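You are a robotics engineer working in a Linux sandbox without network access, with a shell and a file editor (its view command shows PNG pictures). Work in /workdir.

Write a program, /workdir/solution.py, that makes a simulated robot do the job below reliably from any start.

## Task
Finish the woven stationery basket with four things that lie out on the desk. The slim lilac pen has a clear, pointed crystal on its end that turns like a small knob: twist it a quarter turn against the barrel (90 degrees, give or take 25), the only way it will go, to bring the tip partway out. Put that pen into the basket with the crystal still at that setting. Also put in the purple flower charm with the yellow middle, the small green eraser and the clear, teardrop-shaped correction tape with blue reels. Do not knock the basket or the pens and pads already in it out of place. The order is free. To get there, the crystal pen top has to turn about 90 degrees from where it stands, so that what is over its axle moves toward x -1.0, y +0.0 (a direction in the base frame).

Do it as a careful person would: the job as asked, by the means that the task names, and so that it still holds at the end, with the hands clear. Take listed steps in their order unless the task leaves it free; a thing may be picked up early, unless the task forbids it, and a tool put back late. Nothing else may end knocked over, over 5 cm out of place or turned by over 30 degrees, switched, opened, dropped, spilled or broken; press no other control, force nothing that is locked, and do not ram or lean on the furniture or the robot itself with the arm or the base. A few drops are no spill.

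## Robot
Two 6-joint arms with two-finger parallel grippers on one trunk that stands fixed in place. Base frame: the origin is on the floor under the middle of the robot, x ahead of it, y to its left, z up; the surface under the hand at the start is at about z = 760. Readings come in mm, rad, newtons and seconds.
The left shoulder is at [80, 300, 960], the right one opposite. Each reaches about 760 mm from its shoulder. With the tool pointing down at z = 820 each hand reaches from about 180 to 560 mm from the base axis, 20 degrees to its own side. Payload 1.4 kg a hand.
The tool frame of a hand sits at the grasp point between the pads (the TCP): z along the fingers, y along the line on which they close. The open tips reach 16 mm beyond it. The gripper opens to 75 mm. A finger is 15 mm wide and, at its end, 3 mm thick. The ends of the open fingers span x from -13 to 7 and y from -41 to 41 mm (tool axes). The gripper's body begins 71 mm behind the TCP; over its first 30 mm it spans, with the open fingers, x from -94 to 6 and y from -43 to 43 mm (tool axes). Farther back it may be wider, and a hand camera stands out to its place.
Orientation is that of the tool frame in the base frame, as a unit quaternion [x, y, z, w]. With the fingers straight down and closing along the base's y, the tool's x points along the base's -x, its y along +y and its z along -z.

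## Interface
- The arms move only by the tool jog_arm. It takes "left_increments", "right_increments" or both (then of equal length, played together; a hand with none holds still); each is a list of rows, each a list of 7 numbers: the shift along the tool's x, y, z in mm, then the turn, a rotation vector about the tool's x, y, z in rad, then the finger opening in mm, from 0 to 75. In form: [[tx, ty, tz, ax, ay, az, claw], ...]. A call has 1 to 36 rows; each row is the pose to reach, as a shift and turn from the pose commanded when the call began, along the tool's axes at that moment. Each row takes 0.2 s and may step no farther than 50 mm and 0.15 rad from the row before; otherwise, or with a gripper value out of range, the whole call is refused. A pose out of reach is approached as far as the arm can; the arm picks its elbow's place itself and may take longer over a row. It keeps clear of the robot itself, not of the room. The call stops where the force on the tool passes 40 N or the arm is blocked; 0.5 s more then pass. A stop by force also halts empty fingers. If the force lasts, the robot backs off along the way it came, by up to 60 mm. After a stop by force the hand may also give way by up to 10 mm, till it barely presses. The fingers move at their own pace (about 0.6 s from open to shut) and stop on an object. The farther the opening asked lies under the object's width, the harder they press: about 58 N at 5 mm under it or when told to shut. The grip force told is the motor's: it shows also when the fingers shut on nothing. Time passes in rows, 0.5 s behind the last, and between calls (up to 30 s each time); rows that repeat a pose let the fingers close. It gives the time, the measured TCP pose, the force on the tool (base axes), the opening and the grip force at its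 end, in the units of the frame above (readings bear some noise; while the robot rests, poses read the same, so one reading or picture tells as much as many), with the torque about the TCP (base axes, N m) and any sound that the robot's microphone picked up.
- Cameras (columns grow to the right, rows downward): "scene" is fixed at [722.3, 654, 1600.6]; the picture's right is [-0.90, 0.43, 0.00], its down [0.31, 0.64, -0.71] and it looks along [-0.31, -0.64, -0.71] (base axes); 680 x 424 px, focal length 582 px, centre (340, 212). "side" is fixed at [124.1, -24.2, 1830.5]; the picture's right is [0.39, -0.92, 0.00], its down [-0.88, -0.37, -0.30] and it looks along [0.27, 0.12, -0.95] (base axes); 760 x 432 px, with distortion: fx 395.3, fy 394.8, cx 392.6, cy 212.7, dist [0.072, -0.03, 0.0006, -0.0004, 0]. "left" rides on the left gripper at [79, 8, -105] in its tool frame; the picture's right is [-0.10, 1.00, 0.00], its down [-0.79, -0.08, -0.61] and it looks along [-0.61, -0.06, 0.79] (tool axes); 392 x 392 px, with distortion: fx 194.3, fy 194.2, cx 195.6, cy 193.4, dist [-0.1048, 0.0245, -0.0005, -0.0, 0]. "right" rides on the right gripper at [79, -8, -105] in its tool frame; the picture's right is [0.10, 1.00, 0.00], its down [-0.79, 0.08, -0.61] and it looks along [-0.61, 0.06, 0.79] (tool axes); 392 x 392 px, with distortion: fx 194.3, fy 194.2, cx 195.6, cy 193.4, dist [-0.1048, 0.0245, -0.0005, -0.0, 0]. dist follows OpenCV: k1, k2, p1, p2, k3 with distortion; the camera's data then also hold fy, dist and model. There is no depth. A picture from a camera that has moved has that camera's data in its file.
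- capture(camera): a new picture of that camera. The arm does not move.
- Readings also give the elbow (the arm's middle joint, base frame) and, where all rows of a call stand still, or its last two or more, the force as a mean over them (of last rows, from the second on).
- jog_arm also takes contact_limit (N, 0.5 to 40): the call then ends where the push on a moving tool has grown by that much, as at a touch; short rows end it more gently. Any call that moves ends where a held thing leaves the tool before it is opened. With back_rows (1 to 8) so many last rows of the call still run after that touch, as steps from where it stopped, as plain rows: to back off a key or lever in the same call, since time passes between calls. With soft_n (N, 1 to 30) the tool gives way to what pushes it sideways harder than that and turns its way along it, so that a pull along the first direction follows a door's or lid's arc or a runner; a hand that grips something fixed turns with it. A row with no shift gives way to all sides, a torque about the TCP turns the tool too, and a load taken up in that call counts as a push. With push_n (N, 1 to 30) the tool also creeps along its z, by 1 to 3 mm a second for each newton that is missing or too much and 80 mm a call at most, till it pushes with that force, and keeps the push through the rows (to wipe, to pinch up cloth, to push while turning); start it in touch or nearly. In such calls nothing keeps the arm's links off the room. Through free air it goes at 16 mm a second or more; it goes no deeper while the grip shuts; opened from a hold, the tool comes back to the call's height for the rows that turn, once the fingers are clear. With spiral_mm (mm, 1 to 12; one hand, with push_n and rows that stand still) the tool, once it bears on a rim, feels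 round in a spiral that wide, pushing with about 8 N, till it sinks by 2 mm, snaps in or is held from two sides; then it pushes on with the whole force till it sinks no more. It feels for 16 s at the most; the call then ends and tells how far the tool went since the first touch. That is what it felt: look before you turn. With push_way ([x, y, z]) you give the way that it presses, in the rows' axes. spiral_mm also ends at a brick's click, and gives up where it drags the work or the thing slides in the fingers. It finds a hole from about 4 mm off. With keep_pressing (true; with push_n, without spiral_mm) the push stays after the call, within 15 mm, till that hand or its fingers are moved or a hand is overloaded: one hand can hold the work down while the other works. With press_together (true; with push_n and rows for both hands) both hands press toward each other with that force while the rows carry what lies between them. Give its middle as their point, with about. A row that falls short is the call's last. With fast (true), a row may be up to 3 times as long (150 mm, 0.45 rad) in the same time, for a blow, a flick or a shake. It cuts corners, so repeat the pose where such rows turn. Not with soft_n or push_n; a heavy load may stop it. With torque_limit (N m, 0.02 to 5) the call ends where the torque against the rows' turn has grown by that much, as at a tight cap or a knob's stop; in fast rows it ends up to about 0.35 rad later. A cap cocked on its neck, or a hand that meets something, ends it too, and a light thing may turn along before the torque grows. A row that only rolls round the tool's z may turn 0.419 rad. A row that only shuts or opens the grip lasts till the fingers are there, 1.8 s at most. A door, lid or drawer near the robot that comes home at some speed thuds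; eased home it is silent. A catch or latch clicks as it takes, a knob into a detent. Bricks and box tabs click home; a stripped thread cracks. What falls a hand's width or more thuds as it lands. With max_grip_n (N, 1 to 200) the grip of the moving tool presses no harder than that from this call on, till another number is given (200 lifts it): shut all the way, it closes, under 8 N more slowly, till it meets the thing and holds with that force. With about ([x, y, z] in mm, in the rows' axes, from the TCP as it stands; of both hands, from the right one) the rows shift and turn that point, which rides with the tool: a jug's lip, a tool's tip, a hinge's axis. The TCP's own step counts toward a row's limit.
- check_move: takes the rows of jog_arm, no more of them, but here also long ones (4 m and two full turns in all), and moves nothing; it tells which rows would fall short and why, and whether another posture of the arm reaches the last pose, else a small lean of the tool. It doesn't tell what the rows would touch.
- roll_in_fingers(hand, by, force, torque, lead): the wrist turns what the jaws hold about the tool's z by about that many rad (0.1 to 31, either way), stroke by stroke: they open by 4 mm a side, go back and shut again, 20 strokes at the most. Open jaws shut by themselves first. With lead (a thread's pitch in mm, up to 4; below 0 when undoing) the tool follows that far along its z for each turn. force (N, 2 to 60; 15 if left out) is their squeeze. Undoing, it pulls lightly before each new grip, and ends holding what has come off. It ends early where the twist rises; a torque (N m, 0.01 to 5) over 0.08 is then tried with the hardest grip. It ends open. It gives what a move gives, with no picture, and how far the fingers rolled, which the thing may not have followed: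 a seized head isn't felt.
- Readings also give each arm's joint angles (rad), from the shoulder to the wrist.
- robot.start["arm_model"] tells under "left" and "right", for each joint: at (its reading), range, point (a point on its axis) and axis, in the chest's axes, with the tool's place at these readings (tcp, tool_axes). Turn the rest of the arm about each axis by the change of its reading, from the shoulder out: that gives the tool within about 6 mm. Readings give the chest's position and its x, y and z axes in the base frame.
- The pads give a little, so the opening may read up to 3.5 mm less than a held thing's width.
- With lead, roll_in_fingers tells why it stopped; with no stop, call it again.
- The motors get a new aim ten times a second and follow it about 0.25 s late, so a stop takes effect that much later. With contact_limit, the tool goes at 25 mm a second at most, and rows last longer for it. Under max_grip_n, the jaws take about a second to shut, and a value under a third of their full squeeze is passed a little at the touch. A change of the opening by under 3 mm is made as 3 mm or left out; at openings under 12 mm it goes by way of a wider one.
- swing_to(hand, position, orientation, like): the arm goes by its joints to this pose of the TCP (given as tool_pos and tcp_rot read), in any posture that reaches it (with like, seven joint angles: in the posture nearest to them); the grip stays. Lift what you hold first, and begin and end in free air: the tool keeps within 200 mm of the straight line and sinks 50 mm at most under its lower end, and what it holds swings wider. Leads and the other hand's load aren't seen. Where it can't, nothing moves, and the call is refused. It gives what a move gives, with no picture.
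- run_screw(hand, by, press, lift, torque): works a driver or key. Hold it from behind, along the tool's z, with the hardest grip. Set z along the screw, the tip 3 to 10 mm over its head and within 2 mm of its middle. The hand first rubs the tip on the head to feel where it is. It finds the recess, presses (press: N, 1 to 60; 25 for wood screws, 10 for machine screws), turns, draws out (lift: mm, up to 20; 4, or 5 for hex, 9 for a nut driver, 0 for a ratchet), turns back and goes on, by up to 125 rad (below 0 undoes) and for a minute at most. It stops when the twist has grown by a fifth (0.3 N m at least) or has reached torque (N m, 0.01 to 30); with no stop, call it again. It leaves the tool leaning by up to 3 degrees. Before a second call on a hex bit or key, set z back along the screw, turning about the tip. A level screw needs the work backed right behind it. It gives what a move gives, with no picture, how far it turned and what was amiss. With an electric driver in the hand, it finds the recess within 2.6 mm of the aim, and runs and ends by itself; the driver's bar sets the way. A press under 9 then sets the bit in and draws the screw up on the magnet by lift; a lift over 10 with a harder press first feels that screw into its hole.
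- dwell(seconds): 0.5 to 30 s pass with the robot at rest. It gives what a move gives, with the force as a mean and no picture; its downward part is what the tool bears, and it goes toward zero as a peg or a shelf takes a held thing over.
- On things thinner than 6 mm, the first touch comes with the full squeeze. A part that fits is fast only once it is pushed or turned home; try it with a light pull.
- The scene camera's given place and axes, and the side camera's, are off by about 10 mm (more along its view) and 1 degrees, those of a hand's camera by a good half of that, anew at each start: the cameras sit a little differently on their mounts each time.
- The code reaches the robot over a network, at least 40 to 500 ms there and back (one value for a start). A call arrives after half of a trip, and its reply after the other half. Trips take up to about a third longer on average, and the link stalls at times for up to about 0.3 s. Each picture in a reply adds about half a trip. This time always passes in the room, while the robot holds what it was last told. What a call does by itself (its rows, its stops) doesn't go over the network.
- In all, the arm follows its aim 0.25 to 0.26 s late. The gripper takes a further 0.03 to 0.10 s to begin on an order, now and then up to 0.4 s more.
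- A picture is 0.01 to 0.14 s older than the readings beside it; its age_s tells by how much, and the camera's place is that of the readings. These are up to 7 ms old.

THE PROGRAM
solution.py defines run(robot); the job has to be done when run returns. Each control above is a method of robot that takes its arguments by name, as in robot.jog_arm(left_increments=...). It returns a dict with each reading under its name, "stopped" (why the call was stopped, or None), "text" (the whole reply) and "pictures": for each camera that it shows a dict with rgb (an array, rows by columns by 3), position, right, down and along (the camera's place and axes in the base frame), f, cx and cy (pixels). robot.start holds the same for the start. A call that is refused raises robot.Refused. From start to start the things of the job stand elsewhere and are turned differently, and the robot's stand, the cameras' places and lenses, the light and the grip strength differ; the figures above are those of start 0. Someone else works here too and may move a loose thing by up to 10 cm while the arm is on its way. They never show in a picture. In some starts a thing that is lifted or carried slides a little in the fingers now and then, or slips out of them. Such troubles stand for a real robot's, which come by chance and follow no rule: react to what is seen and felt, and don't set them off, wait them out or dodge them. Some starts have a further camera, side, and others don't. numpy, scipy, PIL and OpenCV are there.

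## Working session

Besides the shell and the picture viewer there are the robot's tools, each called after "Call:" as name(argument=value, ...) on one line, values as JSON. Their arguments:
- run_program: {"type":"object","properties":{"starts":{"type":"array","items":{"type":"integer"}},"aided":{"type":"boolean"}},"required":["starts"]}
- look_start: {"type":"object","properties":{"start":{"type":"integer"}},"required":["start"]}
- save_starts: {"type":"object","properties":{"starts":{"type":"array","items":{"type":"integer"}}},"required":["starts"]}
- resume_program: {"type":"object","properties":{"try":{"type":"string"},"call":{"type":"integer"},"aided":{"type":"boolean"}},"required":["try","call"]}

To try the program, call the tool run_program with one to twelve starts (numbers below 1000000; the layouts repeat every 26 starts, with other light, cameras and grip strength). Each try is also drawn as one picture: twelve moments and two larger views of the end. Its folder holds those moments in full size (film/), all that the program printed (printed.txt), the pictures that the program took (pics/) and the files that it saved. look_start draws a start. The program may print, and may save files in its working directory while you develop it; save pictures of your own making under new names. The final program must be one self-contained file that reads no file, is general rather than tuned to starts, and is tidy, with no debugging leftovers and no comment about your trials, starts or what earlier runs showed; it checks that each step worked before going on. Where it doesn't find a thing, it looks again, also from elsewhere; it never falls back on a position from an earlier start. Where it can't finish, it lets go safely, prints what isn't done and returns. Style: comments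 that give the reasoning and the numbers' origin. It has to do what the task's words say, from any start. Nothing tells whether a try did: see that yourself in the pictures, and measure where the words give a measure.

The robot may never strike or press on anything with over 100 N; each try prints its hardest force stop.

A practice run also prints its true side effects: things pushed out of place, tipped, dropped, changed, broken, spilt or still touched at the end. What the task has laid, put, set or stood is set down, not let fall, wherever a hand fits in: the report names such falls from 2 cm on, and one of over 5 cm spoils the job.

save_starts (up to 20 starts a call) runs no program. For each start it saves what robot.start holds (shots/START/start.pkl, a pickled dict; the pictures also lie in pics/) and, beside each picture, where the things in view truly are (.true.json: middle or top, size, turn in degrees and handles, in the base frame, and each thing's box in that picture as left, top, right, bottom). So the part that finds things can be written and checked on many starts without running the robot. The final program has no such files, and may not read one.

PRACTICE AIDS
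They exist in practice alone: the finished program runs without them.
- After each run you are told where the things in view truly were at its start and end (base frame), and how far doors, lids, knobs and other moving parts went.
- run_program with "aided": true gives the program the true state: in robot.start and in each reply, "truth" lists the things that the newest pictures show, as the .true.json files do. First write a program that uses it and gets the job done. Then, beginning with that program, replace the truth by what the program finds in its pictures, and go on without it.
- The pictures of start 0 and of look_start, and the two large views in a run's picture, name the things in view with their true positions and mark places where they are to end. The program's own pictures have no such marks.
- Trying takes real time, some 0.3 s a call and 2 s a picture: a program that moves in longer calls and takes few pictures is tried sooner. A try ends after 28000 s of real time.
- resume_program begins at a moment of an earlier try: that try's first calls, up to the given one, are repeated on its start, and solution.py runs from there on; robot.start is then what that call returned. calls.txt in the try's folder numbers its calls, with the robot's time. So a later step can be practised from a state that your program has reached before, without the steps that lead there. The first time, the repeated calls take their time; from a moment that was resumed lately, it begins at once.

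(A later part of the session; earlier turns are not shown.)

Call:
run_program(starts=[21,13,11,14], aided=true)

```text
start 21: the program ran to its end; ended at 477 s after 253 calls; force stops 0; side effects: none; picture: runs/018_start21/film.png
truly, at the start (base frame, mm): lilac crystal pen middle [280.0, -123.0, 764.0], turned 0.0 degrees; crystal pen top middle [281.0, -211.0, 766.0], turned to 0.0 degrees (shut 0.0, open 180.0); woven basket middle [633.0, -55.0, 809.0], turned -90.0 degrees; flower charm middle [250.0, 112.0, 766.0], turned 2.0 degrees; marbled eraser middle [378.0, 151.0, 765.0], turned -13.0 degrees; correction tape middle [387.0, -287.0, 766.0], turned -146.0 degrees; correction tape takeup reel middle [388.0, -289.0, 765.0], turned to -0.0 degrees (shut 0.0, open 360.0); correction tape supply reel middle [378.0, -273.0, 765.0], turned to -0.0 degrees (shut 0.0, open 360.0); order pad middle [535.0, 290.0, 764.0], turned -86.0 degrees; cream note card middle [490.0, 440.0, 761.0], turned -90.0 degrees; long marker cap middle [521.0, -118.0, 775.0], turned 83.0 degrees; floral pocket mirror middle [491.0, 105.0, 765.0], turned -130.0 degrees; green note card middle [590.0, 440.0, 761.0], turned -90.0 degrees; white pencil middle [575.0, -113.0, 774.0], turned 83.0 degrees; empty tape core middle [650.0, -350.0, 767.0], turned -90.0 degrees; black twin marker middle [586.0, -126.0, 775.0], turned 83.0 degrees
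truly, at the end (base frame, mm): lilac crystal pen middle [657.0, -46.0, 775.0], turned 23.0 degrees; crystal pen top middle [676.0, -131.0, 784.0], turned to 92.6 degrees (shut 0.0, open 180.0); woven basket middle [633.0, -55.0, 809.0], turned -90.0 degrees; flower charm middle [621.0, -28.0, 776.0], turned -44.0 degrees; marbled eraser middle [600.0, 1.0, 783.0], turned -38.0 degrees; correction tape middle [589.0, -39.0, 782.0], turned -141.0 degrees; cream note card middle [490.0, 440.0, 761.0], turned -90.0 degrees; order pad middle [535.0, 290.0, 764.0], turned -86.0 degrees; ink pad lid middle [484.0, 630.0, 775.0], turned to -0.0 degrees (shut 0.0, open 178.0); ink pad middle [484.0, 630.0, 767.0], turned -90.0 degrees; empty tape core middle [650.0, -350.0, 767.0], turned -90.0 degrees; long marker cap middle [521.0, -118.0, 775.0], turned 83.0 degrees; floral pocket mirror middle [491.0, 105.0, 765.0], turned -130.0 degrees; label maker power key middle [687.0, -492.0, 801.0], slid to -0.0 (shut 0.0, open 2.0); red ribbon spool middle [698.0, 397.0, 793.0], turned -90.0 degrees; pink card offcut middle [610.0, 615.0, 760.0], turned -82.0 degrees
truly, parts that move: crystal pen top turns from 0 (shut) to 180 (open) degrees: 0 at the start, 0 to 92.6 on the way, 92.6 at the end; correction tape takeup reel turns from 0 (shut) to 360 (open) degrees: -0 at the start, -0 to -0 on the way, 0 at the end; correction tape supply reel turns from 0 (shut) to 360 (open) degrees: -0 at the start, -0 to -0 on the way, 0 at the end; ink pad lid turns from 0 (shut) to 178 (open) degrees: -0 at the start, -0 to -0 on the way, -0 at the end; blue pocket notebook cover turns from 0 (shut) to 175 (open) degrees: -0 at the start, -0 to -0 on the way, -0 at the end; grey floral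 bag clip lever turns from 0 (shut) to 20 (open) degrees: -0 at the start, -0 to -0 on the way, -0 at the end; lemon print bag clip lever turns from 0 (shut) to 20 (open) degrees: -0 at the start, -0 to -0 on the way, -0 at the end; label maker power key slides from 0 (shut) to 2 (open) mm: -0 at the start, -0 to -0 on the way, -0 at the end
ue [592. -44. 806.] in tool [-8.9 -0.9  8.8] 
touched [588.6 -37.1 804.5] [7.5 5.7 3.7] #95 true [595. -42. 795.] in tool [-8.5 -0.3  9.1] 
PLACED tape right planned 11 moved [-4.  2. -9.] rel [-42.  15. -23.]
search eraser left 0.02 [375.8 159.1 760. ]
look eraser 0.0 0.04 off [ -3.6   1.7 106.1]
look eraser 0.0 0.05 off [-2.  -0.9 36.7]
touched [380.  150.8 776.8] [ 1.7 -2.1 16.8]
gripped 24.8 [379.1 150.9 776.9]
lifted 24.8 [374.7 154.4 831.4] #126 true [374. 154. 819.] in tool [-0.6 -0.3 12.4] 
drop eraser left [-40.  60.   0.] 14 [-32.   69.5  25.9  64.   -4.2  91.1]
low [594.1   2.6 814.3] [ 1.8 -2.5  1.2] #131 true [597.   2. 802.] in tool [ 1.9 -2.1 12.3] 
touched [596.5   1.  800.8] [ 6.8 -5.7 -0.6] #132 true [600.   1. 789.] in tool [ 2.7 -1.9 11.8] 
PLACED eraser left planned 14 moved [ 1.  0. -7.] rel [-33.  56. -26.]
search pen right 0.13 [ 269.2 -155.9  760. ]
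look pen 0.0 0.05 off [-11.7 -15.7  99.5]
look pen 0.0 0.01 off [-0.5 -1.  36.7]
touched [ 286.8 -125.   777.1] [18.   3.3 16.9]
gripped 6.3 [ 286.5 -124.7  776.9]
lifted 6.3 [ 283.5 -128.2  836.3] #162 true [ 280. -126.  823.] in tool [-2.4  3.3 13.3] 
presented right 1.0 grip 37.17245016539859 #166 true [287. -82. 841.] in tool [-3.5  1.5  8.3] 
   residuals [0.8193916272021988, 0.9371844276273286, 1.5685423455885017]
pen at [  9.6 -13.3  -9.2] [ 0.5 -1.5  0.8] vs true [-2.5  1.9  3.6]
   residuals [0.7962082253753465, 0.9695383316003614, 0.824430072586464]
pen at [-0.4  2.3  5.4] [1.4 0.1 0.1] vs true [-2.8  2.2 -2.4]
before (array([278.4, -38. , 937.2]), array([-0.1,  0.4,  0.9]), -0.0)
closed 10.5 (array([279.6, -39.2, 937.3]), array([-0.1,  0.4,  0.9]), 0.0)
twisted 22 10.5 (array([278.5, -38.2, 939.3]), array([-0.1,  0.4,  0.9]), 21.9)
twisted 46 10.5 (array([278.4, -38.2, 941.3]), array([-0.1,  0.4,  0.9]), 45.4)
twisted 70 10.5 (array([280.7, -38.3, 941.3]), array([-0.1,  0.4,  0.9]), 69.0)
twisted 93 10.5 (array([280.7, -38.1, 939.2]), array([-0.1,  0.4,  0.9]), 92.6)
drop pen right [  0. -45.   0.] 27 [ 31.7  64.3  42.2  45.  -17.5 -80.9]
low [620.1 -61.2 817.6] [ 0.7  0.8 -0.2] #211 true [623. -62. 803.] in tool [-1.2  5.7 13.7] 
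touched [624.8 -58.1 803.4] [ 8.   5.5 -2.8] #212 true [628. -59. 790.] in tool [-0.7  5.2 12.8] 
PLACED pen right planned 27 moved [ 28.  13. -15.] rel [ 24.   9. -34.]
MOVED [('blue pocket notebook cover', 4, 0), ('blue pocket notebook', 5, -6), ('yellow flower magnet', 7, -7), ('rainbow pocket notebook cover', 6, 0), ('floral pen button', 2, 0)]

start 13: the program ran to its end; ended at 753 s after 487 calls; force stops 0; side effects: none; picture: runs/018_start13/film.png
truly, at the start (base frame, mm): lilac crystal pen middle [280.0, -123.0, 764.0], turned 0.0 degrees; crystal pen top middle [281.0, -211.0, 766.0], turned to 0.0 degrees (shut 0.0, open 180.0); woven basket middle [633.0, -55.0, 809.0], turned -90.0 degrees; flower charm middle [395.0, 95.0, 766.0], turned 104.0 degrees; marbled eraser middle [386.0, 221.0, 765.0], turned 83.0 degrees; correction tape middle [247.0, -274.0, 766.0], turned -96.0 degrees; order pad middle [535.0, 290.0, 764.0], turned -86.0 degrees; correction tape takeup reel middle [249.0, -274.0, 765.0], turned to -0.0 degrees (shut 0.0, open 360.0); correction tape supply reel middle [230.0, -272.0, 765.0], turned to -0.0 degrees (shut 0.0, open 360.0); cream note card middle [490.0, 440.0, 761.0], turned -90.0 degrees; floral pocket mirror middle [491.0, 105.0, 765.0], turned -130.0 degrees; long marker cap middle [521.0, -118.0, 775.0], turned 83.0 degrees; green note card middle [590.0, 440.0, 761.0], turned -90.0 degrees; white pencil middle [575.0, -113.0, 774.0], turned 83.0 degrees; empty tape core middle [650.0, -350.0, 767.0], turned -90.0 degrees; black twin marker middle [586.0, -126.0, 775.0], turned 83.0 degrees
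truly, at the end (base frame, mm): lilac crystal pen middle [632.0, -62.0, 788.0], turned -150.0 degrees; crystal pen top middle [578.0, 7.0, 794.0], turned to 90.5 degrees (shut 0.0, open 180.0); woven basket middle [633.0, -55.0, 809.0], turned -90.0 degrees; flower charm middle [608.0, -31.0, 776.0], turned -107.0 degrees; marbled eraser middle [594.0, 3.0, 784.0], turned -42.0 degrees; correction tape middle [247.0, -274.0, 766.0], turned -96.0 degrees; correction tape takeup reel middle [249.0, -274.0, 765.0], turned to -0.0 degrees (shut 0.0, open 360.0); correction tape supply reel middle [230.0, -272.0, 765.0], turned to -0.0 degrees (shut 0.0, open 360.0); cream note card middle [490.0, 440.0, 761.0], turned -90.0 degrees; order pad middle [535.0, 290.0, 764.0], turned -86.0 degrees; paper flower middle [540.0, 535.0, 760.0], turned -80.0 degrees; green note card middle [590.0, 440.0, 761.0], turned -90.0 degrees; ink pad lid middle [484.0, 630.0, 775.0], turned to -0.0 degrees (shut 0.0, open 178.0); ink pad middle [484.0, 630.0, 767.0], turned -90.0 degrees; empty tape core middle [650.0, -350.0, 767.0], turned -90.0 degrees; long marker cap middle [521.0, -118.0, 775.0], turned 83.0 degrees
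truly, parts that move: crystal pen top turns from 0 (shut) to 180 (open) degrees: 0 at the start, 0 to 90.5 on the way, 90.5 at the end; correction tape takeup reel turns from 0 (shut) to 360 (open) degrees: -0 at the start, -0 to -0 on the way, -0 at the end; correction tape supply reel turns from 0 (shut) to 360 (open) degrees: -0 at the start, -0 to -0 on the way, -0 at the end; ink pad lid turns from 0 (shut) to 178 (open) degrees: -0 at the start, -0 to -0 on the way, -0 at the end; blue pocket notebook cover turns from 0 (shut) to 175 (open) degrees: -0 at the start, -0 to -0 on the way, -0 at the end; grey floral bag clip lever turns from 0 (shut) to 20 (open) degrees: -0 at the start, -0 to -0 on the way, -0 at the end; lemon print bag clip lever turns from 0 (shut) to 20 (open) degrees: -0 at the start, -0 to -0 on the way, -0 at the end; biscuit clip lever turns from 0 (shut) to 16 (open) degrees: -0 at the start, -0 to -0 on the way, -0 at the end
e right arm falls short.
search eraser left 0.08 [395.9 221.4 760. ]
look eraser 0.0 0.03 off [ 10.3  -3.9 101.8]
look eraser 0.0 0.05 off [-1.3  2.1 37.4]
touched [385.4 220.3 775.9] [ 2.3  0.4 15.9]
gripped 24.8 [385.8 216.9 775.7]
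lifted 24.8 [380.5 218.8 829.9] #364 true [381. 220. 818.] in tool [-0.7  1.3 11.9] 
drop eraser left [-40.  60.   0.] 13 [-30.4  66.   32.3  62.7  -9.2  94.9]
low [584.4  11.8 813.2] [ 0.7 -0.6  1.3] #369 true [589.   9. 802.] in tool [ 2.   1.  12.2] 
touched [587.5   9.  798.9] [ 6.5 -5.  -1.5] #370 true [593.   6. 789.] in tool [ 2.2  2.  11.3] 
PLACED eraser left planned 13 moved [ 1. -2. -6.] rel [-39.  59. -26.]
search pen right 0.08 [ 274.6 -167.7  760. ]
look pen 0.0 0.03 off [-26.4 -13.2  99.5]
look pen 0.0 0.03 off [ 0.6  1.7 38.4]
touched [ 285.1 -121.9  778.4] [18.1  3.  18.3]
gripped 6.1 [ 288.4 -121.   778.2]
lifted 6.1 [ 284.7 -125.2  836.2] #399 true [ 283. -127.  821.] in tool [ 1.5  1.9 15.2] 
presented right 1.0 grip 37.053432557471425 #403 true [283. -83. 845.] in tool [-2.4  5.2  4.5] 
   residuals [2.721365699014948, 1.4163260969302873, 1.918798565434733]
pen at [  7.1 -10.4   3.3] [ 3.  -1.5  1. ] vs true [-1.3 -3.5 -6.7]
   residuals [2.898414525783407, 0.8958846278534789, 3.647914784577791]
pen at [ 2.  -0.4 -1.7] [-0.2  0.9 -0.5] vs true [-1.1 -1.9 -4.7]
before (array([273.4, -40.2, 941.3]), array([-0.1,  0.4,  0.9]), -0.0)
closed 11.2 (array([275.7, -40.2, 941.3]), array([-0.1,  0.4,  0.9]), -0.0)
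twisted 22 11.2 (array([273.4, -40.4, 942.3]), array([-0.1,  0.4,  0.9]), 21.1)
twisted 46 11.2 (array([274.5, -40.4, 943.3]), array([-0.1,  0.4,  0.9]), 44.3)
twisted 69 11.2 (array([274.5, -40.4, 943.3]), array([-0.1,  0.4,  0.9]), 67.1)
twisted 93 11.2 (array([274.6, -40.2, 942.3]), array([-0.1,  0.4,  0.9]), 90.3)
drop pen right [-30.  30.   0.] 30 [15.2 63.1 43.9 44.7 17.7 80.7]
low [614.4 -54.1 823.4] [1.8 0.7 2.6] #444 true [622. -60. 813.] in tool [-10.7  -1.9   9.1] 
touched [621.5 -51.  801.4] [11.7  4.6 -7.9] #446 true [630. -57. 792.] in tool [-11.1  -1.1   8.5] 
PLACED pen right planned 30 moved [ 1. -5. -4.] rel [ -1.  -7. -21.]
Not done: the tape is not in the basket.
MOVED [('pink flower magnet', 4, 0), ('blue pocket notebook cover', 4, 0), ('blue pocket notebook', 4, -7), ('yellow flower magnet', 9, -18), ('teal highlighter', 7, 2), ('floral click pen', 3, 0), ('teal highlighter cap', 6, 2), ('floral washi tape', 2, 0), ('rainbow pocket notebook cover', 6, 0), ('floral pen button', 3, 0)]

start 11: the program ran to its end; ended at 422 s after 263 calls; force stops 0; side effects: none; picture: runs/018_start11/film.png
truly, at the start (base frame, mm): lilac crystal pen middle [380.0, -23.0, 764.0], turned 0.0 degrees; crystal pen top middle [381.0, -111.0, 766.0], turned to 0.0 degrees (shut 0.0, open 180.0); woven basket middle [733.0, 45.0, 809.0], turned -90.0 degrees; flower charm middle [409.0, 186.0, 766.0], turned 10.0 degrees; marbled eraser middle [492.0, 443.0, 765.0], turned -28.0 degrees; correction tape middle [435.0, -384.0, 766.0], turned 161.0 degrees; correction tape supply reel middle [441.0, -368.0, 765.0], turned to -0.0 degrees (shut 0.0, open 360.0); correction tape takeup reel middle [434.0, -386.0, 765.0], turned to 0.0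 degrees (shut 0.0, open 360.0); floral pocket mirror middle [591.0, 205.0, 765.0], turned -130.0 degrees; order pad middle [635.0, 390.0, 764.0], turned -86.0 degrees; grey floral bag clip lever middle [620.0, 118.0, 781.0], turned to -0.0 degrees (shut 0.0, open 20.0); grey floral bag clip middle [622.0, 120.0, 775.0], turned -55.0 degrees; cream note card middle [590.0, 540.0, 761.0], turned -90.0 degrees; lemon print bag clip lever middle [627.0, 82.0, 781.0], turned to -0.0 degrees (shut 0.0, open 20.0); lemon print bag clip middle [630.0, 83.0, 775.0], turned -69.0 degrees; pink flower magnet middle [688.0, 148.0, 783.0], turned -90.0 degrees
truly, at the end (base frame, mm): lilac crystal pen middle [723.0, 117.0, 783.0], turned 74.0 degrees; crystal pen top middle [724.0, 30.0, 786.0], turned to 86.1 degrees (shut 0.0, open 180.0); woven basket middle [733.0, 45.0, 809.0], turned -90.0 degrees; flower charm middle [745.0, 63.0, 784.0], turned -7.0 degrees; marbled eraser middle [708.0, -2.0, 780.0], turned -25.0 degrees; correction tape middle [694.0, 75.0, 781.0], turned 36.0 degrees; cream note card middle [590.0, 540.0, 761.0], turned -90.0 degrees; order pad middle [635.0, 390.0, 764.0], turned -86.0 degrees; floral pocket mirror middle [591.0, 205.0, 765.0], turned -130.0 degrees; blue card offcut middle [660.0, -570.0, 760.0], turned -28.0 degrees; green note card middle [690.0, 540.0, 761.0], turned -90.0 degrees; paper flower middle [640.0, 635.0, 760.0], turned -80.0 degrees; grey floral bag clip lever middle [619.0, 118.0, 781.0], turned to -0.0 degrees (shut 0.0, open 20.0); box lid middle [620.0, -710.0, 857.0], turned -90.0 degrees; grey floral bag clip middle [621.0, 120.0, 775.0], turned -55.0 degrees; ink pad lid middle [584.0, 730.0, 775.0], turned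 to -0.0 degrees (shut 0.0, open 178.0)
truly, parts that move: crystal pen top turns from 0 (shut) to 180 (open) degrees: 0 at the start, 0 to 86.1 on the way, 86.1 at the end; correction tape supply reel turns from 0 (shut) to 360 (open) degrees: -0 at the start, -0 to 0.1 on the way, 0.1 at the end; correction tape takeup reel turns from 0 (shut) to 360 (open) degrees: 0 at the start, 0 to 0 on the way, -0 at the end; grey floral bag clip lever turns from 0 (shut) to 20 (open) degrees: -0 at the start, -0 to -0 on the way, -0 at the end; lemon print bag clip lever turns from 0 (shut) to 20 (open) degrees: -0 at the start, -0 to -0 on the way, -0 at the end; label maker power key slides from 0 (shut) to 2 (open) mm: -0 at the start, -0 to -0 on the way, -0 at the end; ink pad lid turns from 0 (shut) to 178 (open) degrees: -0 at the start, -0 to -0 on the way, -0 at the end; rainbow pocket notebook cover turns from 0 (shut) to 175 (open) degrees: -0 at the start, -0 to -0 on the way, -0 at the end
90.3 438.2 760. ]
look eraser 0.0 0.04 off [ -4.8   1.6 103.8]
look eraser 0.0 0.04 off [-3.   0.4 37.9]
touched [492.4 446.  776.6] [ 2.5  2.3 16.6]
gripped 25.9 [492.1 446.1 776.3]
lifted 25.8 [485.8 444.5 821.8] #126 true [488. 441. 809.] in tool [ 2.3 -3.5 12.8] 
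drop eraser left [-50. -30.   0.] 19 [-21.4  76.4  22.   40.6   0.1 -90.2]
low [683.    7.5 820.8] [-0.7 -0.8  3.3] #133 true [691.   5. 811.] in tool [-0.6  0.4 12.9] 
touched [691.5   1.7 795.2] [10.6 -7.7 -9. ] #135 true [700.  -1. 787.] in tool [-0.7 -0.4 12.1] 
PLACED eraser left planned 19 moved [ 7. -1. -7.] rel [-26. -47. -29.]
search pen right 0.43 [367.8 -68.5 760. ]
search pen right 0.12 [374.7 -40.2 760. ]
look pen 0.0 0.04 off [-13.1  -1.5 106.1]
look pen 0.0 0.03 off [ 2.7  1.9 37.6]
look pen 0.0 0.04 off [ 1.4  1.7 37.4]
touched [383.1 -41.1 778.2] [-12.1  -3.7  18.4]
gripped 6.2 [377.7 -40.5 777.4]
lifted 6.2 [374.7 -35.9 821.3] #173 true [374. -19. 807.] in tool [16.7 -0.8 14.5] 
presented left -1.0 grip 54.00010978379017 #178 true [387.  87. 825.] in tool [19.5 -5.3 12.6] 
   residuals [2.7470805567499976, 2.0441164566265972, 1.2608120018700577]
pen at [ 1.2 10.7 -7.2] [ 1.8 -1.3 -0.4] vs true [-7.1  1.9  2.2]
   residuals [3.0336013601557186, 1.4014835905999328, 3.0026541261429003]
pen at [-1.6  0.9  3.2] [ 0.3 -0.2 -0.1] vs true [-8.8  4.6 -0.3]
before (array([380.4,  38.4, 921.9]), array([-0.1, -0.5,  0.9]), -0.0)
closed 10.9 (array([380.6,  39.5, 921.9]), array([-0.1, -0.4,  0.9]), -0.0)
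twisted 22 10.6 (array([381.6,  39.2, 919.8]), array([-0.1, -0.5,  0.9]), 18.2)
twisted 46 10.6 (array([381.6,  39.1, 919.7]), array([-0.1, -0.5,  0.9]), 40.8)
twisted 69 10.6 (array([381.5,  38.8, 918.6]), array([-0.1, -0.5,  0.9]), 63.2)
twisted 93 10.6 (array([381.5,  38.8, 918.5]), array([-0.1, -0.5,  0.9]), 86.1)
drop pen left [-30.  30.   0.] 34 [-20.   74.3  22.5  42.2  -0.8  70.9]
low [709.3 105.6 825.4] [ 1.8 -0.6  1.8] #220 true [714. 118. 811.] in tool [15.8 -4.6 10.6] 
touched [718.3 103.2 799.8] [ 13.5  -4.  -10.7] #222 true [723. 116. 788.] in tool [15.7 -3.4  8.2] 
PLACED pen left planned 34 moved [-1.  1. -5.] rel [-10.  72. -26.]
MOVED [('long marker cap', 4, 1), ('white pencil', 6, 1), ('teal highlighter', 3, 1), ('black twin marker', 3, 1), ('rainbow pocket notebook cover', 6, 0), ('rainbow pocket notebook', 6, -9), ('teal highlighter cap', 3, 1), ('floral washi tape', 2, 1), ('blue pocket notebook cover', 4, 0), ('floral click pen', 3, -2), ('clear pencil cap', 6, 1)]

start 14: the program ran to its end; ended at 421 s after 259 calls; force stops 0; side effects: magnet pink tipped; picture: runs/018_start14/film.png
truly, at the start (base frame, mm): lilac crystal pen middle [330.0, -73.0, 764.0], turned 0.0 degrees; crystal pen top middle [331.0, -161.0, 766.0], turned to 0.0 degrees (shut 0.0, open 180.0); woven basket middle [683.0, -5.0, 809.0], turned -90.0 degrees; flower charm middle [431.0, 167.0, 766.0], turned -95.0 degrees; marbled eraser middle [389.0, 295.0, 765.0], turned -87.0 degrees; correction tape middle [406.0, -169.0, 766.0], turned -79.0 degrees; correction tape supply reel middle [389.0, -173.0, 765.0], turned to -0.0 degrees (shut 0.0, open 360.0); correction tape takeup reel middle [408.0, -169.0, 765.0], turned to -0.0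 degrees (shut 0.0, open 360.0); order pad middle [585.0, 340.0, 764.0], turned -86.0 degrees; floral pocket mirror middle [541.0, 155.0, 765.0], turned -130.0 degrees; cream note card middle [540.0, 490.0, 761.0], turned -90.0 degrees; grey floral bag clip lever middle [570.0, 68.0, 781.0], turned to -0.0 degrees (shut 0.0, open 20.0); long marker cap middle [571.0, -68.0, 775.0], turned 83.0 degrees; grey floral bag clip middle [572.0, 70.0, 775.0], turned -55.0 degrees; empty tape core middle [700.0, -300.0, 767.0], turned -90.0 degrees; pink flower magnet middle [638.0, 98.0, 783.0], turned -90.0 degrees
truly, at the end (base frame, mm): lilac crystal pen middle [676.0, -2.0, 794.0], turned 135.0 degrees; crystal pen top middle [661.0, 84.0, 787.0], turned to 93.5 degrees (shut 0.0, open 180.0); woven basket middle [683.0, -5.0, 809.0], turned -90.0 degrees; flower charm middle [683.0, -47.0, 781.0], turned 102.0 degrees; marbled eraser middle [667.0, -2.0, 785.0], turned -30.0 degrees; correction tape middle [691.0, 35.0, 782.0], turned -169.0 degrees; cream note card middle [540.0, 490.0, 761.0], turned -90.0 degrees; order pad middle [585.0, 340.0, 764.0], turned -86.0 degrees; floral pocket mirror middle [541.0, 155.0, 765.0], turned -130.0 degrees; paper flower middle [590.0, 585.0, 760.0], turned -80.0 degrees; green note card middle [640.0, 490.0, 761.0], turned -90.0 degrees; ink pad lid middle [534.0, 680.0, 775.0], turned to -0.0 degrees (shut 0.0, open 178.0); ink pad middle [534.0, 680.0, 767.0], turned -90.0 degrees; blue card offcut middle [610.0, -620.0, 760.0], turned -28.0 degrees; empty tape core middle [700.0, -300.0, 767.0], turned -90.0 degrees; label maker power key middle [737.0, -442.0, 801.0], slid to -0.0 (shut 0.0, open 2.0)
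truly, parts that move: crystal pen top turns from 0 (shut) to 180 (open) degrees: 0 at the start, 0 to 93.5 on the way, 93.5 at the end; correction tape supply reel turns from 0 (shut) to 360 (open) degrees: -0 at the start, -0 to -0 on the way, -0 at the end; correction tape takeup reel turns from 0 (shut) to 360 (open) degrees: -0 at the start, -0 to -0 on the way, -0 at the end; grey floral bag clip lever turns from 0 (shut) to 20 (open) degrees: -0 at the start, -0 to -0 on the way, -0 at the end; ink pad lid turns from 0 (shut) to 178 (open) degrees: -0 at the start, -0 to -0 on the way, -0 at the end; lemon print bag clip lever turns from 0 (shut) to 20 (open) degrees: -0 at the start, -0 to -0 on the way, -0 at the end; biscuit clip lever turns from 0 (shut) to 16 (open) degrees: -0 at the start, -0 to -0 on the way, -0 at the end; floral pen button slides from 0 (shut) to 5 (open) mm: -0 at the start, -0 to -0 on the way, -0 at the end
.   43.2 810.9] [6.4 6.7 6.5] #99 true [676.  46. 794.] in tool [-2.8 -6.  17.3] 
PLACED tape right planned 15 moved [  7.   3. -10.] rel [ -1.  54. -25.]
search eraser left 0.05 [376.9 300.4 760. ]
look eraser 0.0 0.03 off [ -8.2  -7.4 106.1]
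look eraser 0.0 0.04 off [ 0.3 -0.4 38.3]
touched [389.5 292.4 774.9] [ 1.9  1.1 14.9]
gripped 24.6 [389.8 293.3 774.8]
lifted 24.4 [382.1 292.1 831. ] #124 true [381. 292. 820.] in tool [ 0.8 -0.  11. ] 
drop eraser left [-30.   0.   0.] 16 [-23.3  74.6  22.3  50.2  -1.7 -97.4]
low [648.3  -8.8 813.9] [-1.1 -2.  -1.7] #131 true [656.  -8. 800.] in tool [-4.5  1.6 15.2] 
touched [657.2 -12.9 804.7] [10.6 -7.3  1.9] #132 true [665. -14. 793.] in tool [-2.8  0.5 13.8] 
PLACED eraser left planned 16 moved [ 0.  2. -6.] rel [-17.  -7. -22.]
search pen right 0.13 [339.3 -99.2 760. ]
look pen 0.0 0.02 off [-10.4  10.5 103.6]
look pen 0.0 0.02 off [ 2.6  3.  38.3]
look pen 0.0 0.04 off [ 1.4 -0.4 37.4]
touched [329.1 -72.6 776.2] [17.8  1.6 16.2]
gripped 6.2 [332.7 -71.3 776.1]
lifted 6.2 [329.1 -74.9 828.8] #166 true [333. -76. 816.] in tool [ 0.9 -3.9 12.8] 
presented right 1.0 grip 39.01794600965761 #170 true [338. -79. 838.] in tool [-6.6  3.1 11.5] 
   residuals [3.0450222119403567, 1.177964647759742, 4.120368383854978]
pen at [  4.6 -14.4  -8.7] [-1.4  0.9 -0.6] vs true [-11.9   0.3   3.6]
   residuals [4.758353813637145, 2.48555056439776, 2.9971236586363834]
pen at [0.5 4.2 2.7] [ 0.   1.5 -0.8] vs true [-10.1   1.8  -1.3]
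before (array([323.5, -31.3, 930.7]), array([-0.1,  0.5,  0.9]), -0.0)
closed 11.0 (array([323.5, -31.3, 930.7]), array([-0.1,  0.5,  0.9]), 0.3)
twisted 22 10.8 (array([322.4, -32.7, 933.9]), array([-0.1,  0.4,  0.9]), 23.3)
twisted 46 10.6 (array([323.5, -32.7, 934.9]), array([-0.1,  0.4,  0.9]), 48.3)
twisted 69 10.6 (array([324.6, -33.9, 936. ]), array([-0.1,  0.4,  0.9]), 71.6)
twisted 93 10.8 (array([324.7, -33.8, 934. ]), array([-0.1,  0.4,  0.9]), 93.5)
drop pen right [-30.  45.   0.] 30 [ 22.7  71.5  28.   47.6   1.4 107.9]
low [655.7  -1.1 825.8] [1.  1.  3.6] #217 true [662.  -9. 806.] in tool [-12.3  -5.3  17.7] 
touched [661.1   1.3 817.5] [9.1 4.5 8.2] #218 true [668.  -6. 799.] in tool [-11.8  -4.6  16.8] 
PLACED pen right planned 30 moved [ 6.  3. -5.] rel [ -7.   3. -15.]
MOVED [('pink flower magnet', 46, 63), ('white pencil', 3, 0), ('yellow flower magnet', 2, -1), ('floral click pen', 6, 3), ('teal highlighter', 5, 3), ('teal highlighter cap', 8, 3), ('giant paper clip', 2, -1)]
```

```bash
cd /workdir; head -80 runs/018_start13/printed.txt | cut -c1-220; echo ------; cat runs/018_start14/printed.txt | head -40 | cut -c1-220; cat dev/t32.py; cat dev/lg.py
```

```text
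left shift [1.2 2.7 6.7] 0.56 [None, array([629. , -55.5, 828. ]), array([632. , -52.5, 828. ])]
right shift [ 4.1 -5.1  0.6] 0.74 [array([620. , -70.5, 828. ]), array([629. , -52.5, 828. ]), None]
basket [623. -49. 828.] [array([614. , -31.5, 828. ]), array([630.5, -54. , 828. ]), array([624.5, -61.5, 828. ])] true [633. -55. 809.]
search charm left 0.14 [403.   89.9 760. ]
look charm 0.0 0.03 off [-14.7  -6.5 103.6]
look charm 0.0 0.11 off [11.1 -5.8 38.4]
look charm 0.0 0.03 off [-9.1 -1.7 39.2]
look charm 0.0 0.01 off [-3.9  0.3 38. ]
touched [390.9 109.6 784.4] [-2.2 -0.  24.4]
gripped 44.6 [392.8 111.2 784. ]
lifted 44.6 [391.5 108.1 826.4] #63 true [395.  94. 807.] in tool [ 6.5 10.8 20.7] 
drop charm right [-30.  15.   0.] 16 [25.  68.1 26.9 65.9 -9.  84.5]
low [593.5 -32.4 819.1] [1.3 0.3 4.6] #71 true [599. -34. 807.] in tool [-1.8 -0.4 13.3] 
touched [598.9 -29.3 795.4] [ 9.5  4.6 -7.7] #73 true [605. -30. 784.] in tool [-1.4  0.4 12.9] 
PLACED charm right planned 16 moved [ 3. -1. -8.] rel [-25.  24. -33.]
search tape right 0.02 [ 212.  -288.1  760. ]
Trouble: the right arm falls short.
search tape right 0.11 [ 211.2 -288.1  760. ]
Trouble: the right arm falls short.
search tape right 0.02 [ 211.  -287.3  760. ]
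Trouble: the right arm falls short.
search tape right 0.12 [ 211.5 -287.6  760. ]
Trouble: the right arm falls short.
search tape right 0.12 [ 211.4 -287.4  760. ]
Trouble: the right arm falls short.
search tape right 0.02 [ 211.1 -287.8  760. ]
Trouble: the right arm falls short.
search eraser left 0.08 [395.9 221.4 760. ]
look eraser 0.0 0.03 off [ 10.3  -3.9 101.8]
look eraser 0.0 0.05 off [-1.3  2.1 37.4]
touched [385.4 220.3 775.9] [ 2.3  0.4 15.9]
gripped 24.8 [385.8 216.9 775.7]
lifted 24.8 [380.5 218.8 829.9] #364 true [381. 220. 818.] in tool [-0.7  1.3 11.9] 
drop eraser left [-40.  60.   0.] 13 [-30.4  66.   32.3  62.7  -9.2  94.9]
low [584.4  11.8 813.2] [ 0.7 -0.6  1.3] #369 true [589.   9. 802.] in tool [ 2.   1.  12.2] 
touched [587.5   9.  798.9] [ 6.5 -5.  -1.5] #370 true [593.   6. 789.] in tool [ 2.2  2.  11.3] 
PLACED eraser left planned 13 moved [ 1. -2. -6.] rel [-39.  59. -26.]
search pen right 0.08 [ 274.6 -167.7  760. ]
look pen 0.0 0.03 off [-26.4 -13.2  99.5]
look pen 0.0 0.03 off [ 0.6  1.7 38.4]
touched [ 285.1 -121.9  778.4] [18.1  3.  18.3]
gripped 6.1 [ 288.4 -121.   778.2]
lifted 6.1 [ 284.7 -125.2  836.2] #399 true [ 283. -127.  821.] in tool [ 1.5  1.9 15.2] 
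presented right 1.0 grip 37.053432557471425 #403 true [283. -83. 845.] in tool [-2.4  5.2  4.5] 
   residuals [2.721365699014948, 1.4163260969302873, 1.918798565434733]
pen at [  7.1 -10.4   3.3] [ 3.  -1.5  1. ] vs true [-1.3 -3.5 -6.7]
   residuals [2.898414525783407, 0.8958846278534789, 3.647914784577791]
pen at [ 2.  -0.4 -1.7] [-0.2  0.9 -0.5] vs true [-1.1 -1.9 -4.7]
before (array([273.4, -40.2, 941.3]), array([-0.1,  0.4,  0.9]), -0.0)
closed 11.2 (array([275.7, -40.2, 941.3]), array([-0.1,  0.4,  0.9]), -0.0)
twisted 22 11.2 (array([273.4, -40.4, 942.3]), array([-0.1,  0.4,  0.9]), 21.1)
twisted 46 11.2 (array([274.5, -40.4, 943.3]), array([-0.1,  0.4,  0.9]), 44.3)
twisted 69 11.2 (array([274.5, -40.4, 943.3]), array([-0.1,  0.4,  0.9]), 67.1)
twisted 93 11.2 (array([274.6, -40.2, 942.3]), array([-0.1,  0.4,  0.9]), 90.3)
drop pen right [-30.  30.   0.] 30 [15.2 63.1 43.9 44.7 17.7 80.7]
low [614.4 -54.1 823.4] [1.8 0.7 2.6] #444 true [622. -60. 813.] in tool [-10.7  -1.9   9.1] 
touched [621.5 -51.  801.4] [11.7  4.6 -7.9] #446 true [630. -57. 792.] in tool [-11.1  -1.1   8.5] 
PLACED pen right planned 30 moved [ 1. -5. -4.] rel [ -1.  -7. -21.]
Not done: the tape is not in the basket.
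MOVED [('pink flower magnet', 4, 0), ('blue pocket notebook cover', 4, 0), ('blue pocket notebook', 4, -7), ('yellow flower magnet', 9, -18), ('teal highlighter', 7, 2), ('floral click pen', 3, 0), ('teal highlighter cap
------
left shift [-1.5 -4.8  4.2] 0.63 [array([659., -12., 828.]), array([680., -24., 828.]), array([695., -33., 828.])]
right shift [ 0.3 -5.4  3.1] 0.73 [array([690.5, -10.5, 828. ]), array([683.,  -6., 828.]), array([677.,   0., 828.])]
basket [681.5  -8.  828. ] [array([681.5,   6. , 828. ]), array([680., -24., 828.]), array([683.,  -6., 828.])] true [683.  -5. 809.]
search charm left 1.64 [406.4 196.2 760. ]
search charm left 0.08 [420.  165.6 760. ]
look charm 0.0 0.03 off [ -6.3  17.4 104.6]
look charm 0.0 0.02 off [ 2.   0.2 38.2]
touched [438.8 158.4 776.1] [ 2.1 -4.3 16. ]
gripped 44.0 [439.  158.5 776.2]
lifted 43.8 [433.8 161.9 828.2] #51 true [431. 170. 817.] in tool [ 7.7 -3.3 11.3] 
drop charm left [-40. -30.   0.] 21 [ -26.7   73.1   25.1   48.8    0.2 -110.3]
low [640.3 -39.  824.9] [ 1.1 -2.1  4.8] #59 true [649. -36. 812.] in tool [-6.9 -0.4 14.3] 
touched [645.1 -42.4 808.6] [ 8.5 -6.8  1.4] #60 true [654. -39. 797.] in tool [-7.2 -0.8 13.1] 
PLACED charm left planned 21 moved [  7.  -2. -15.] rel [-22. -37. -27.]
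search tape right 0.01 [ 397.2 -171.   760. ]
look tape 0.0 0.06 off [  2.1   5.1 104.2]
look tape 0.0 0.01 off [ 2.  -0.9 38.4]
touched [ 392.1 -166.4  775.1] [ 4.1 -1.8 15. ]
gripped 29.9 [ 392.3 -165.4  775.1]
lifted 29.9 [ 386.9 -167.9  828.3] #91 true [ 385. -171.  818.] in tool [ 1.8 -3.2 10.3] 
drop tape right [-10.  30.   0.] 15 [ 25.9  74.   29.   36.   -0.5 110.5]
low [665.5  39.3 822.3] [0.2 1.5 4.5] #98 true [672.  40. 805.] in tool [-4.5 -6.  16.9] 
touched [669.   43.2 810.9] [6.4 6.7 6.5] #99 true [676.  46. 794.] in tool [-2.8 -6.  17.3] 
PLACED tape right planned 15 moved [  7.   3. -10.] rel [ -1.  54. -25.]
search eraser left 0.05 [376.9 300.4 760. ]
look eraser 0.0 0.03 off [ -8.2  -7.4 106.1]
look eraser 0.0 0.04 off [ 0.3 -0.4 38.3]
touched [389.5 292.4 774.9] [ 1.9  1.1 14.9]
gripped 24.6 [389.8 293.3 774.8]
lifted 24.4 [382.1 292.1 831. ] #124 true [381. 292. 820.] in tool [ 0.8 -0.  11. ] 
drop eraser left [-30.   0.   0.] 16 [-23.3  74.6  22.3  50.2  -1.7 -97.4]
low [648.3  -8.8 813.9] [-1.1 -2.  -1.7] #131 true [656.  -8. 800.] in tool [-4.5  1.6 15.2] 
touched [657.2 -12.9 804.7] [10.6 -7.3  1.9] #132 true [665. -14. 793.] in tool [-2.8  0.5 13.8] 
PLACED eraser left planned 16 moved [ 0.  2. -6.] rel [-17.  -7. -22.]
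search pen right 0.13 [339.3 -99.2 760. ]
look pen 0.0 0.02 off [-10.4  10.5 103.6]
look pen 0.0 0.02 off [ 2.6  3.  38.3]
look pen 0.0 0.04 off [ 1.4 -0.4 37.4]
touched [329.1 -72.6 776.2] [17.8  1.6 16.2]
gripped 6.2 [332.7 -71.3 776.1]
import pickle,glob,numpy as np,os,sys,re
np.set_printoptions(precision=0,suppress=True,linewidth=220)
pat=sys.argv[1] if len(sys.argv)>1 else '01[3-6]'
TN={'pen': 'lilac crystal pen', 'tape': 'correction tape supply reel', 'eraser': 'marbled eraser', 'charm': 'flower charm'}
for d in sorted(glob.glob(f'runs/{pat}_*')):
    if not os.path.exists(d+'/log.pkl'): continue
    L=pickle.load(open(d+'/log.pkl','rb'));T={};Ts=[]
    for l in L:
        T=dict(T);T.update({t['name']:t for t in l[2].get('truth',[])});Ts.append(T)
    b=np.array(Ts[0]['woven basket']['centre'])
    names=re.findall(r'PLACED (\w+) (\w+)',open(d+'/printed.txt').read())
    rel=[i for i,l in enumerate(L) if 'place>release' in l[3]]
    for i,(nm,side) in zip(rel,names):
        j=i
        while 'look' not in L[j][3]: j-=1
        k=i+1
        A=Ts[j];B=Ts[min(i+3,len(L)-1)];M=Ts[i-1]
        mv=[]
        for n,t in A.items():
            if any(x in n for x in('crystal','correction','charm','marbled','lever',' cap','cover','button')): continue
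            dd=np.linalg.norm(np.array(B[n]['centre'])-t['centre']);a=(B[n].get('yaw',0)-t.get('yaw',0)+180)%360-180
            dm=np.linalg.norm(np.array(M[n]['centre'])-t['centre'])
            if dd>6 or abs(a)>6: mv.append('%s %d(%d)/%d'%(n[:14],dd,dm,a))
        print(os.path.basename(d)[:11].ljust(11),nm.ljust(6),side[0],np.array(M[TN[nm]]['centre'])-b*(1,1,0),mv)
T=Ts[-1]
for n,t in T.items():
    c=np.array(t['centre'])-b*(1,1,0)
    if np.hypot(*c[:2])<170 and 'size' in t: print(n,c,t['size'],t.get('yaw'),t.get('foot_top_z'))
import pickle,numpy as np,sys
np.set_printoptions(precision=1,suppress=True,linewidth=220)
d=sys.argv[1];a,b=int(sys.argv[2]),int(sys.argv[3]);names=sys.argv[4:]
L=pickle.load(open('/workdir/runs/'+d+'/log.pkl','rb'))
for i in range(a,min(b,len(L))):
    n,kw,r,tag=L[i]
    s=kw.get('hand') or kw.get('camera') or ('left' if 'left_increments' in kw else 'right')
    if s not in('left','right'): s='left'
    T={t['name']:t for t in r.get('truth',[])}
    extra=[l for l in r['text'].split('\n') if ':' not in l or any(k in l for k in ('short','reach','stopped','clear','sound','heard'))]
    print(i,n[:5],s[0],'>'.join(x for x in tag.strip().split('>') if x not in('send','follow','attempt','stow','picture'))[-26:].ljust(26),np.array(r[s+'_tool_pos']),'F',np.array(r[s+'_force']),r[s+'_grip_width'],np.degrees(r[s+'_joint angles']).round()[[0,1,3,4,5,6]].astype(int),*[[t['centre'] for k,t in T.items() if nm in k][:1] for nm in names],*[e[:230] for e in extra if e!='taken'])
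```

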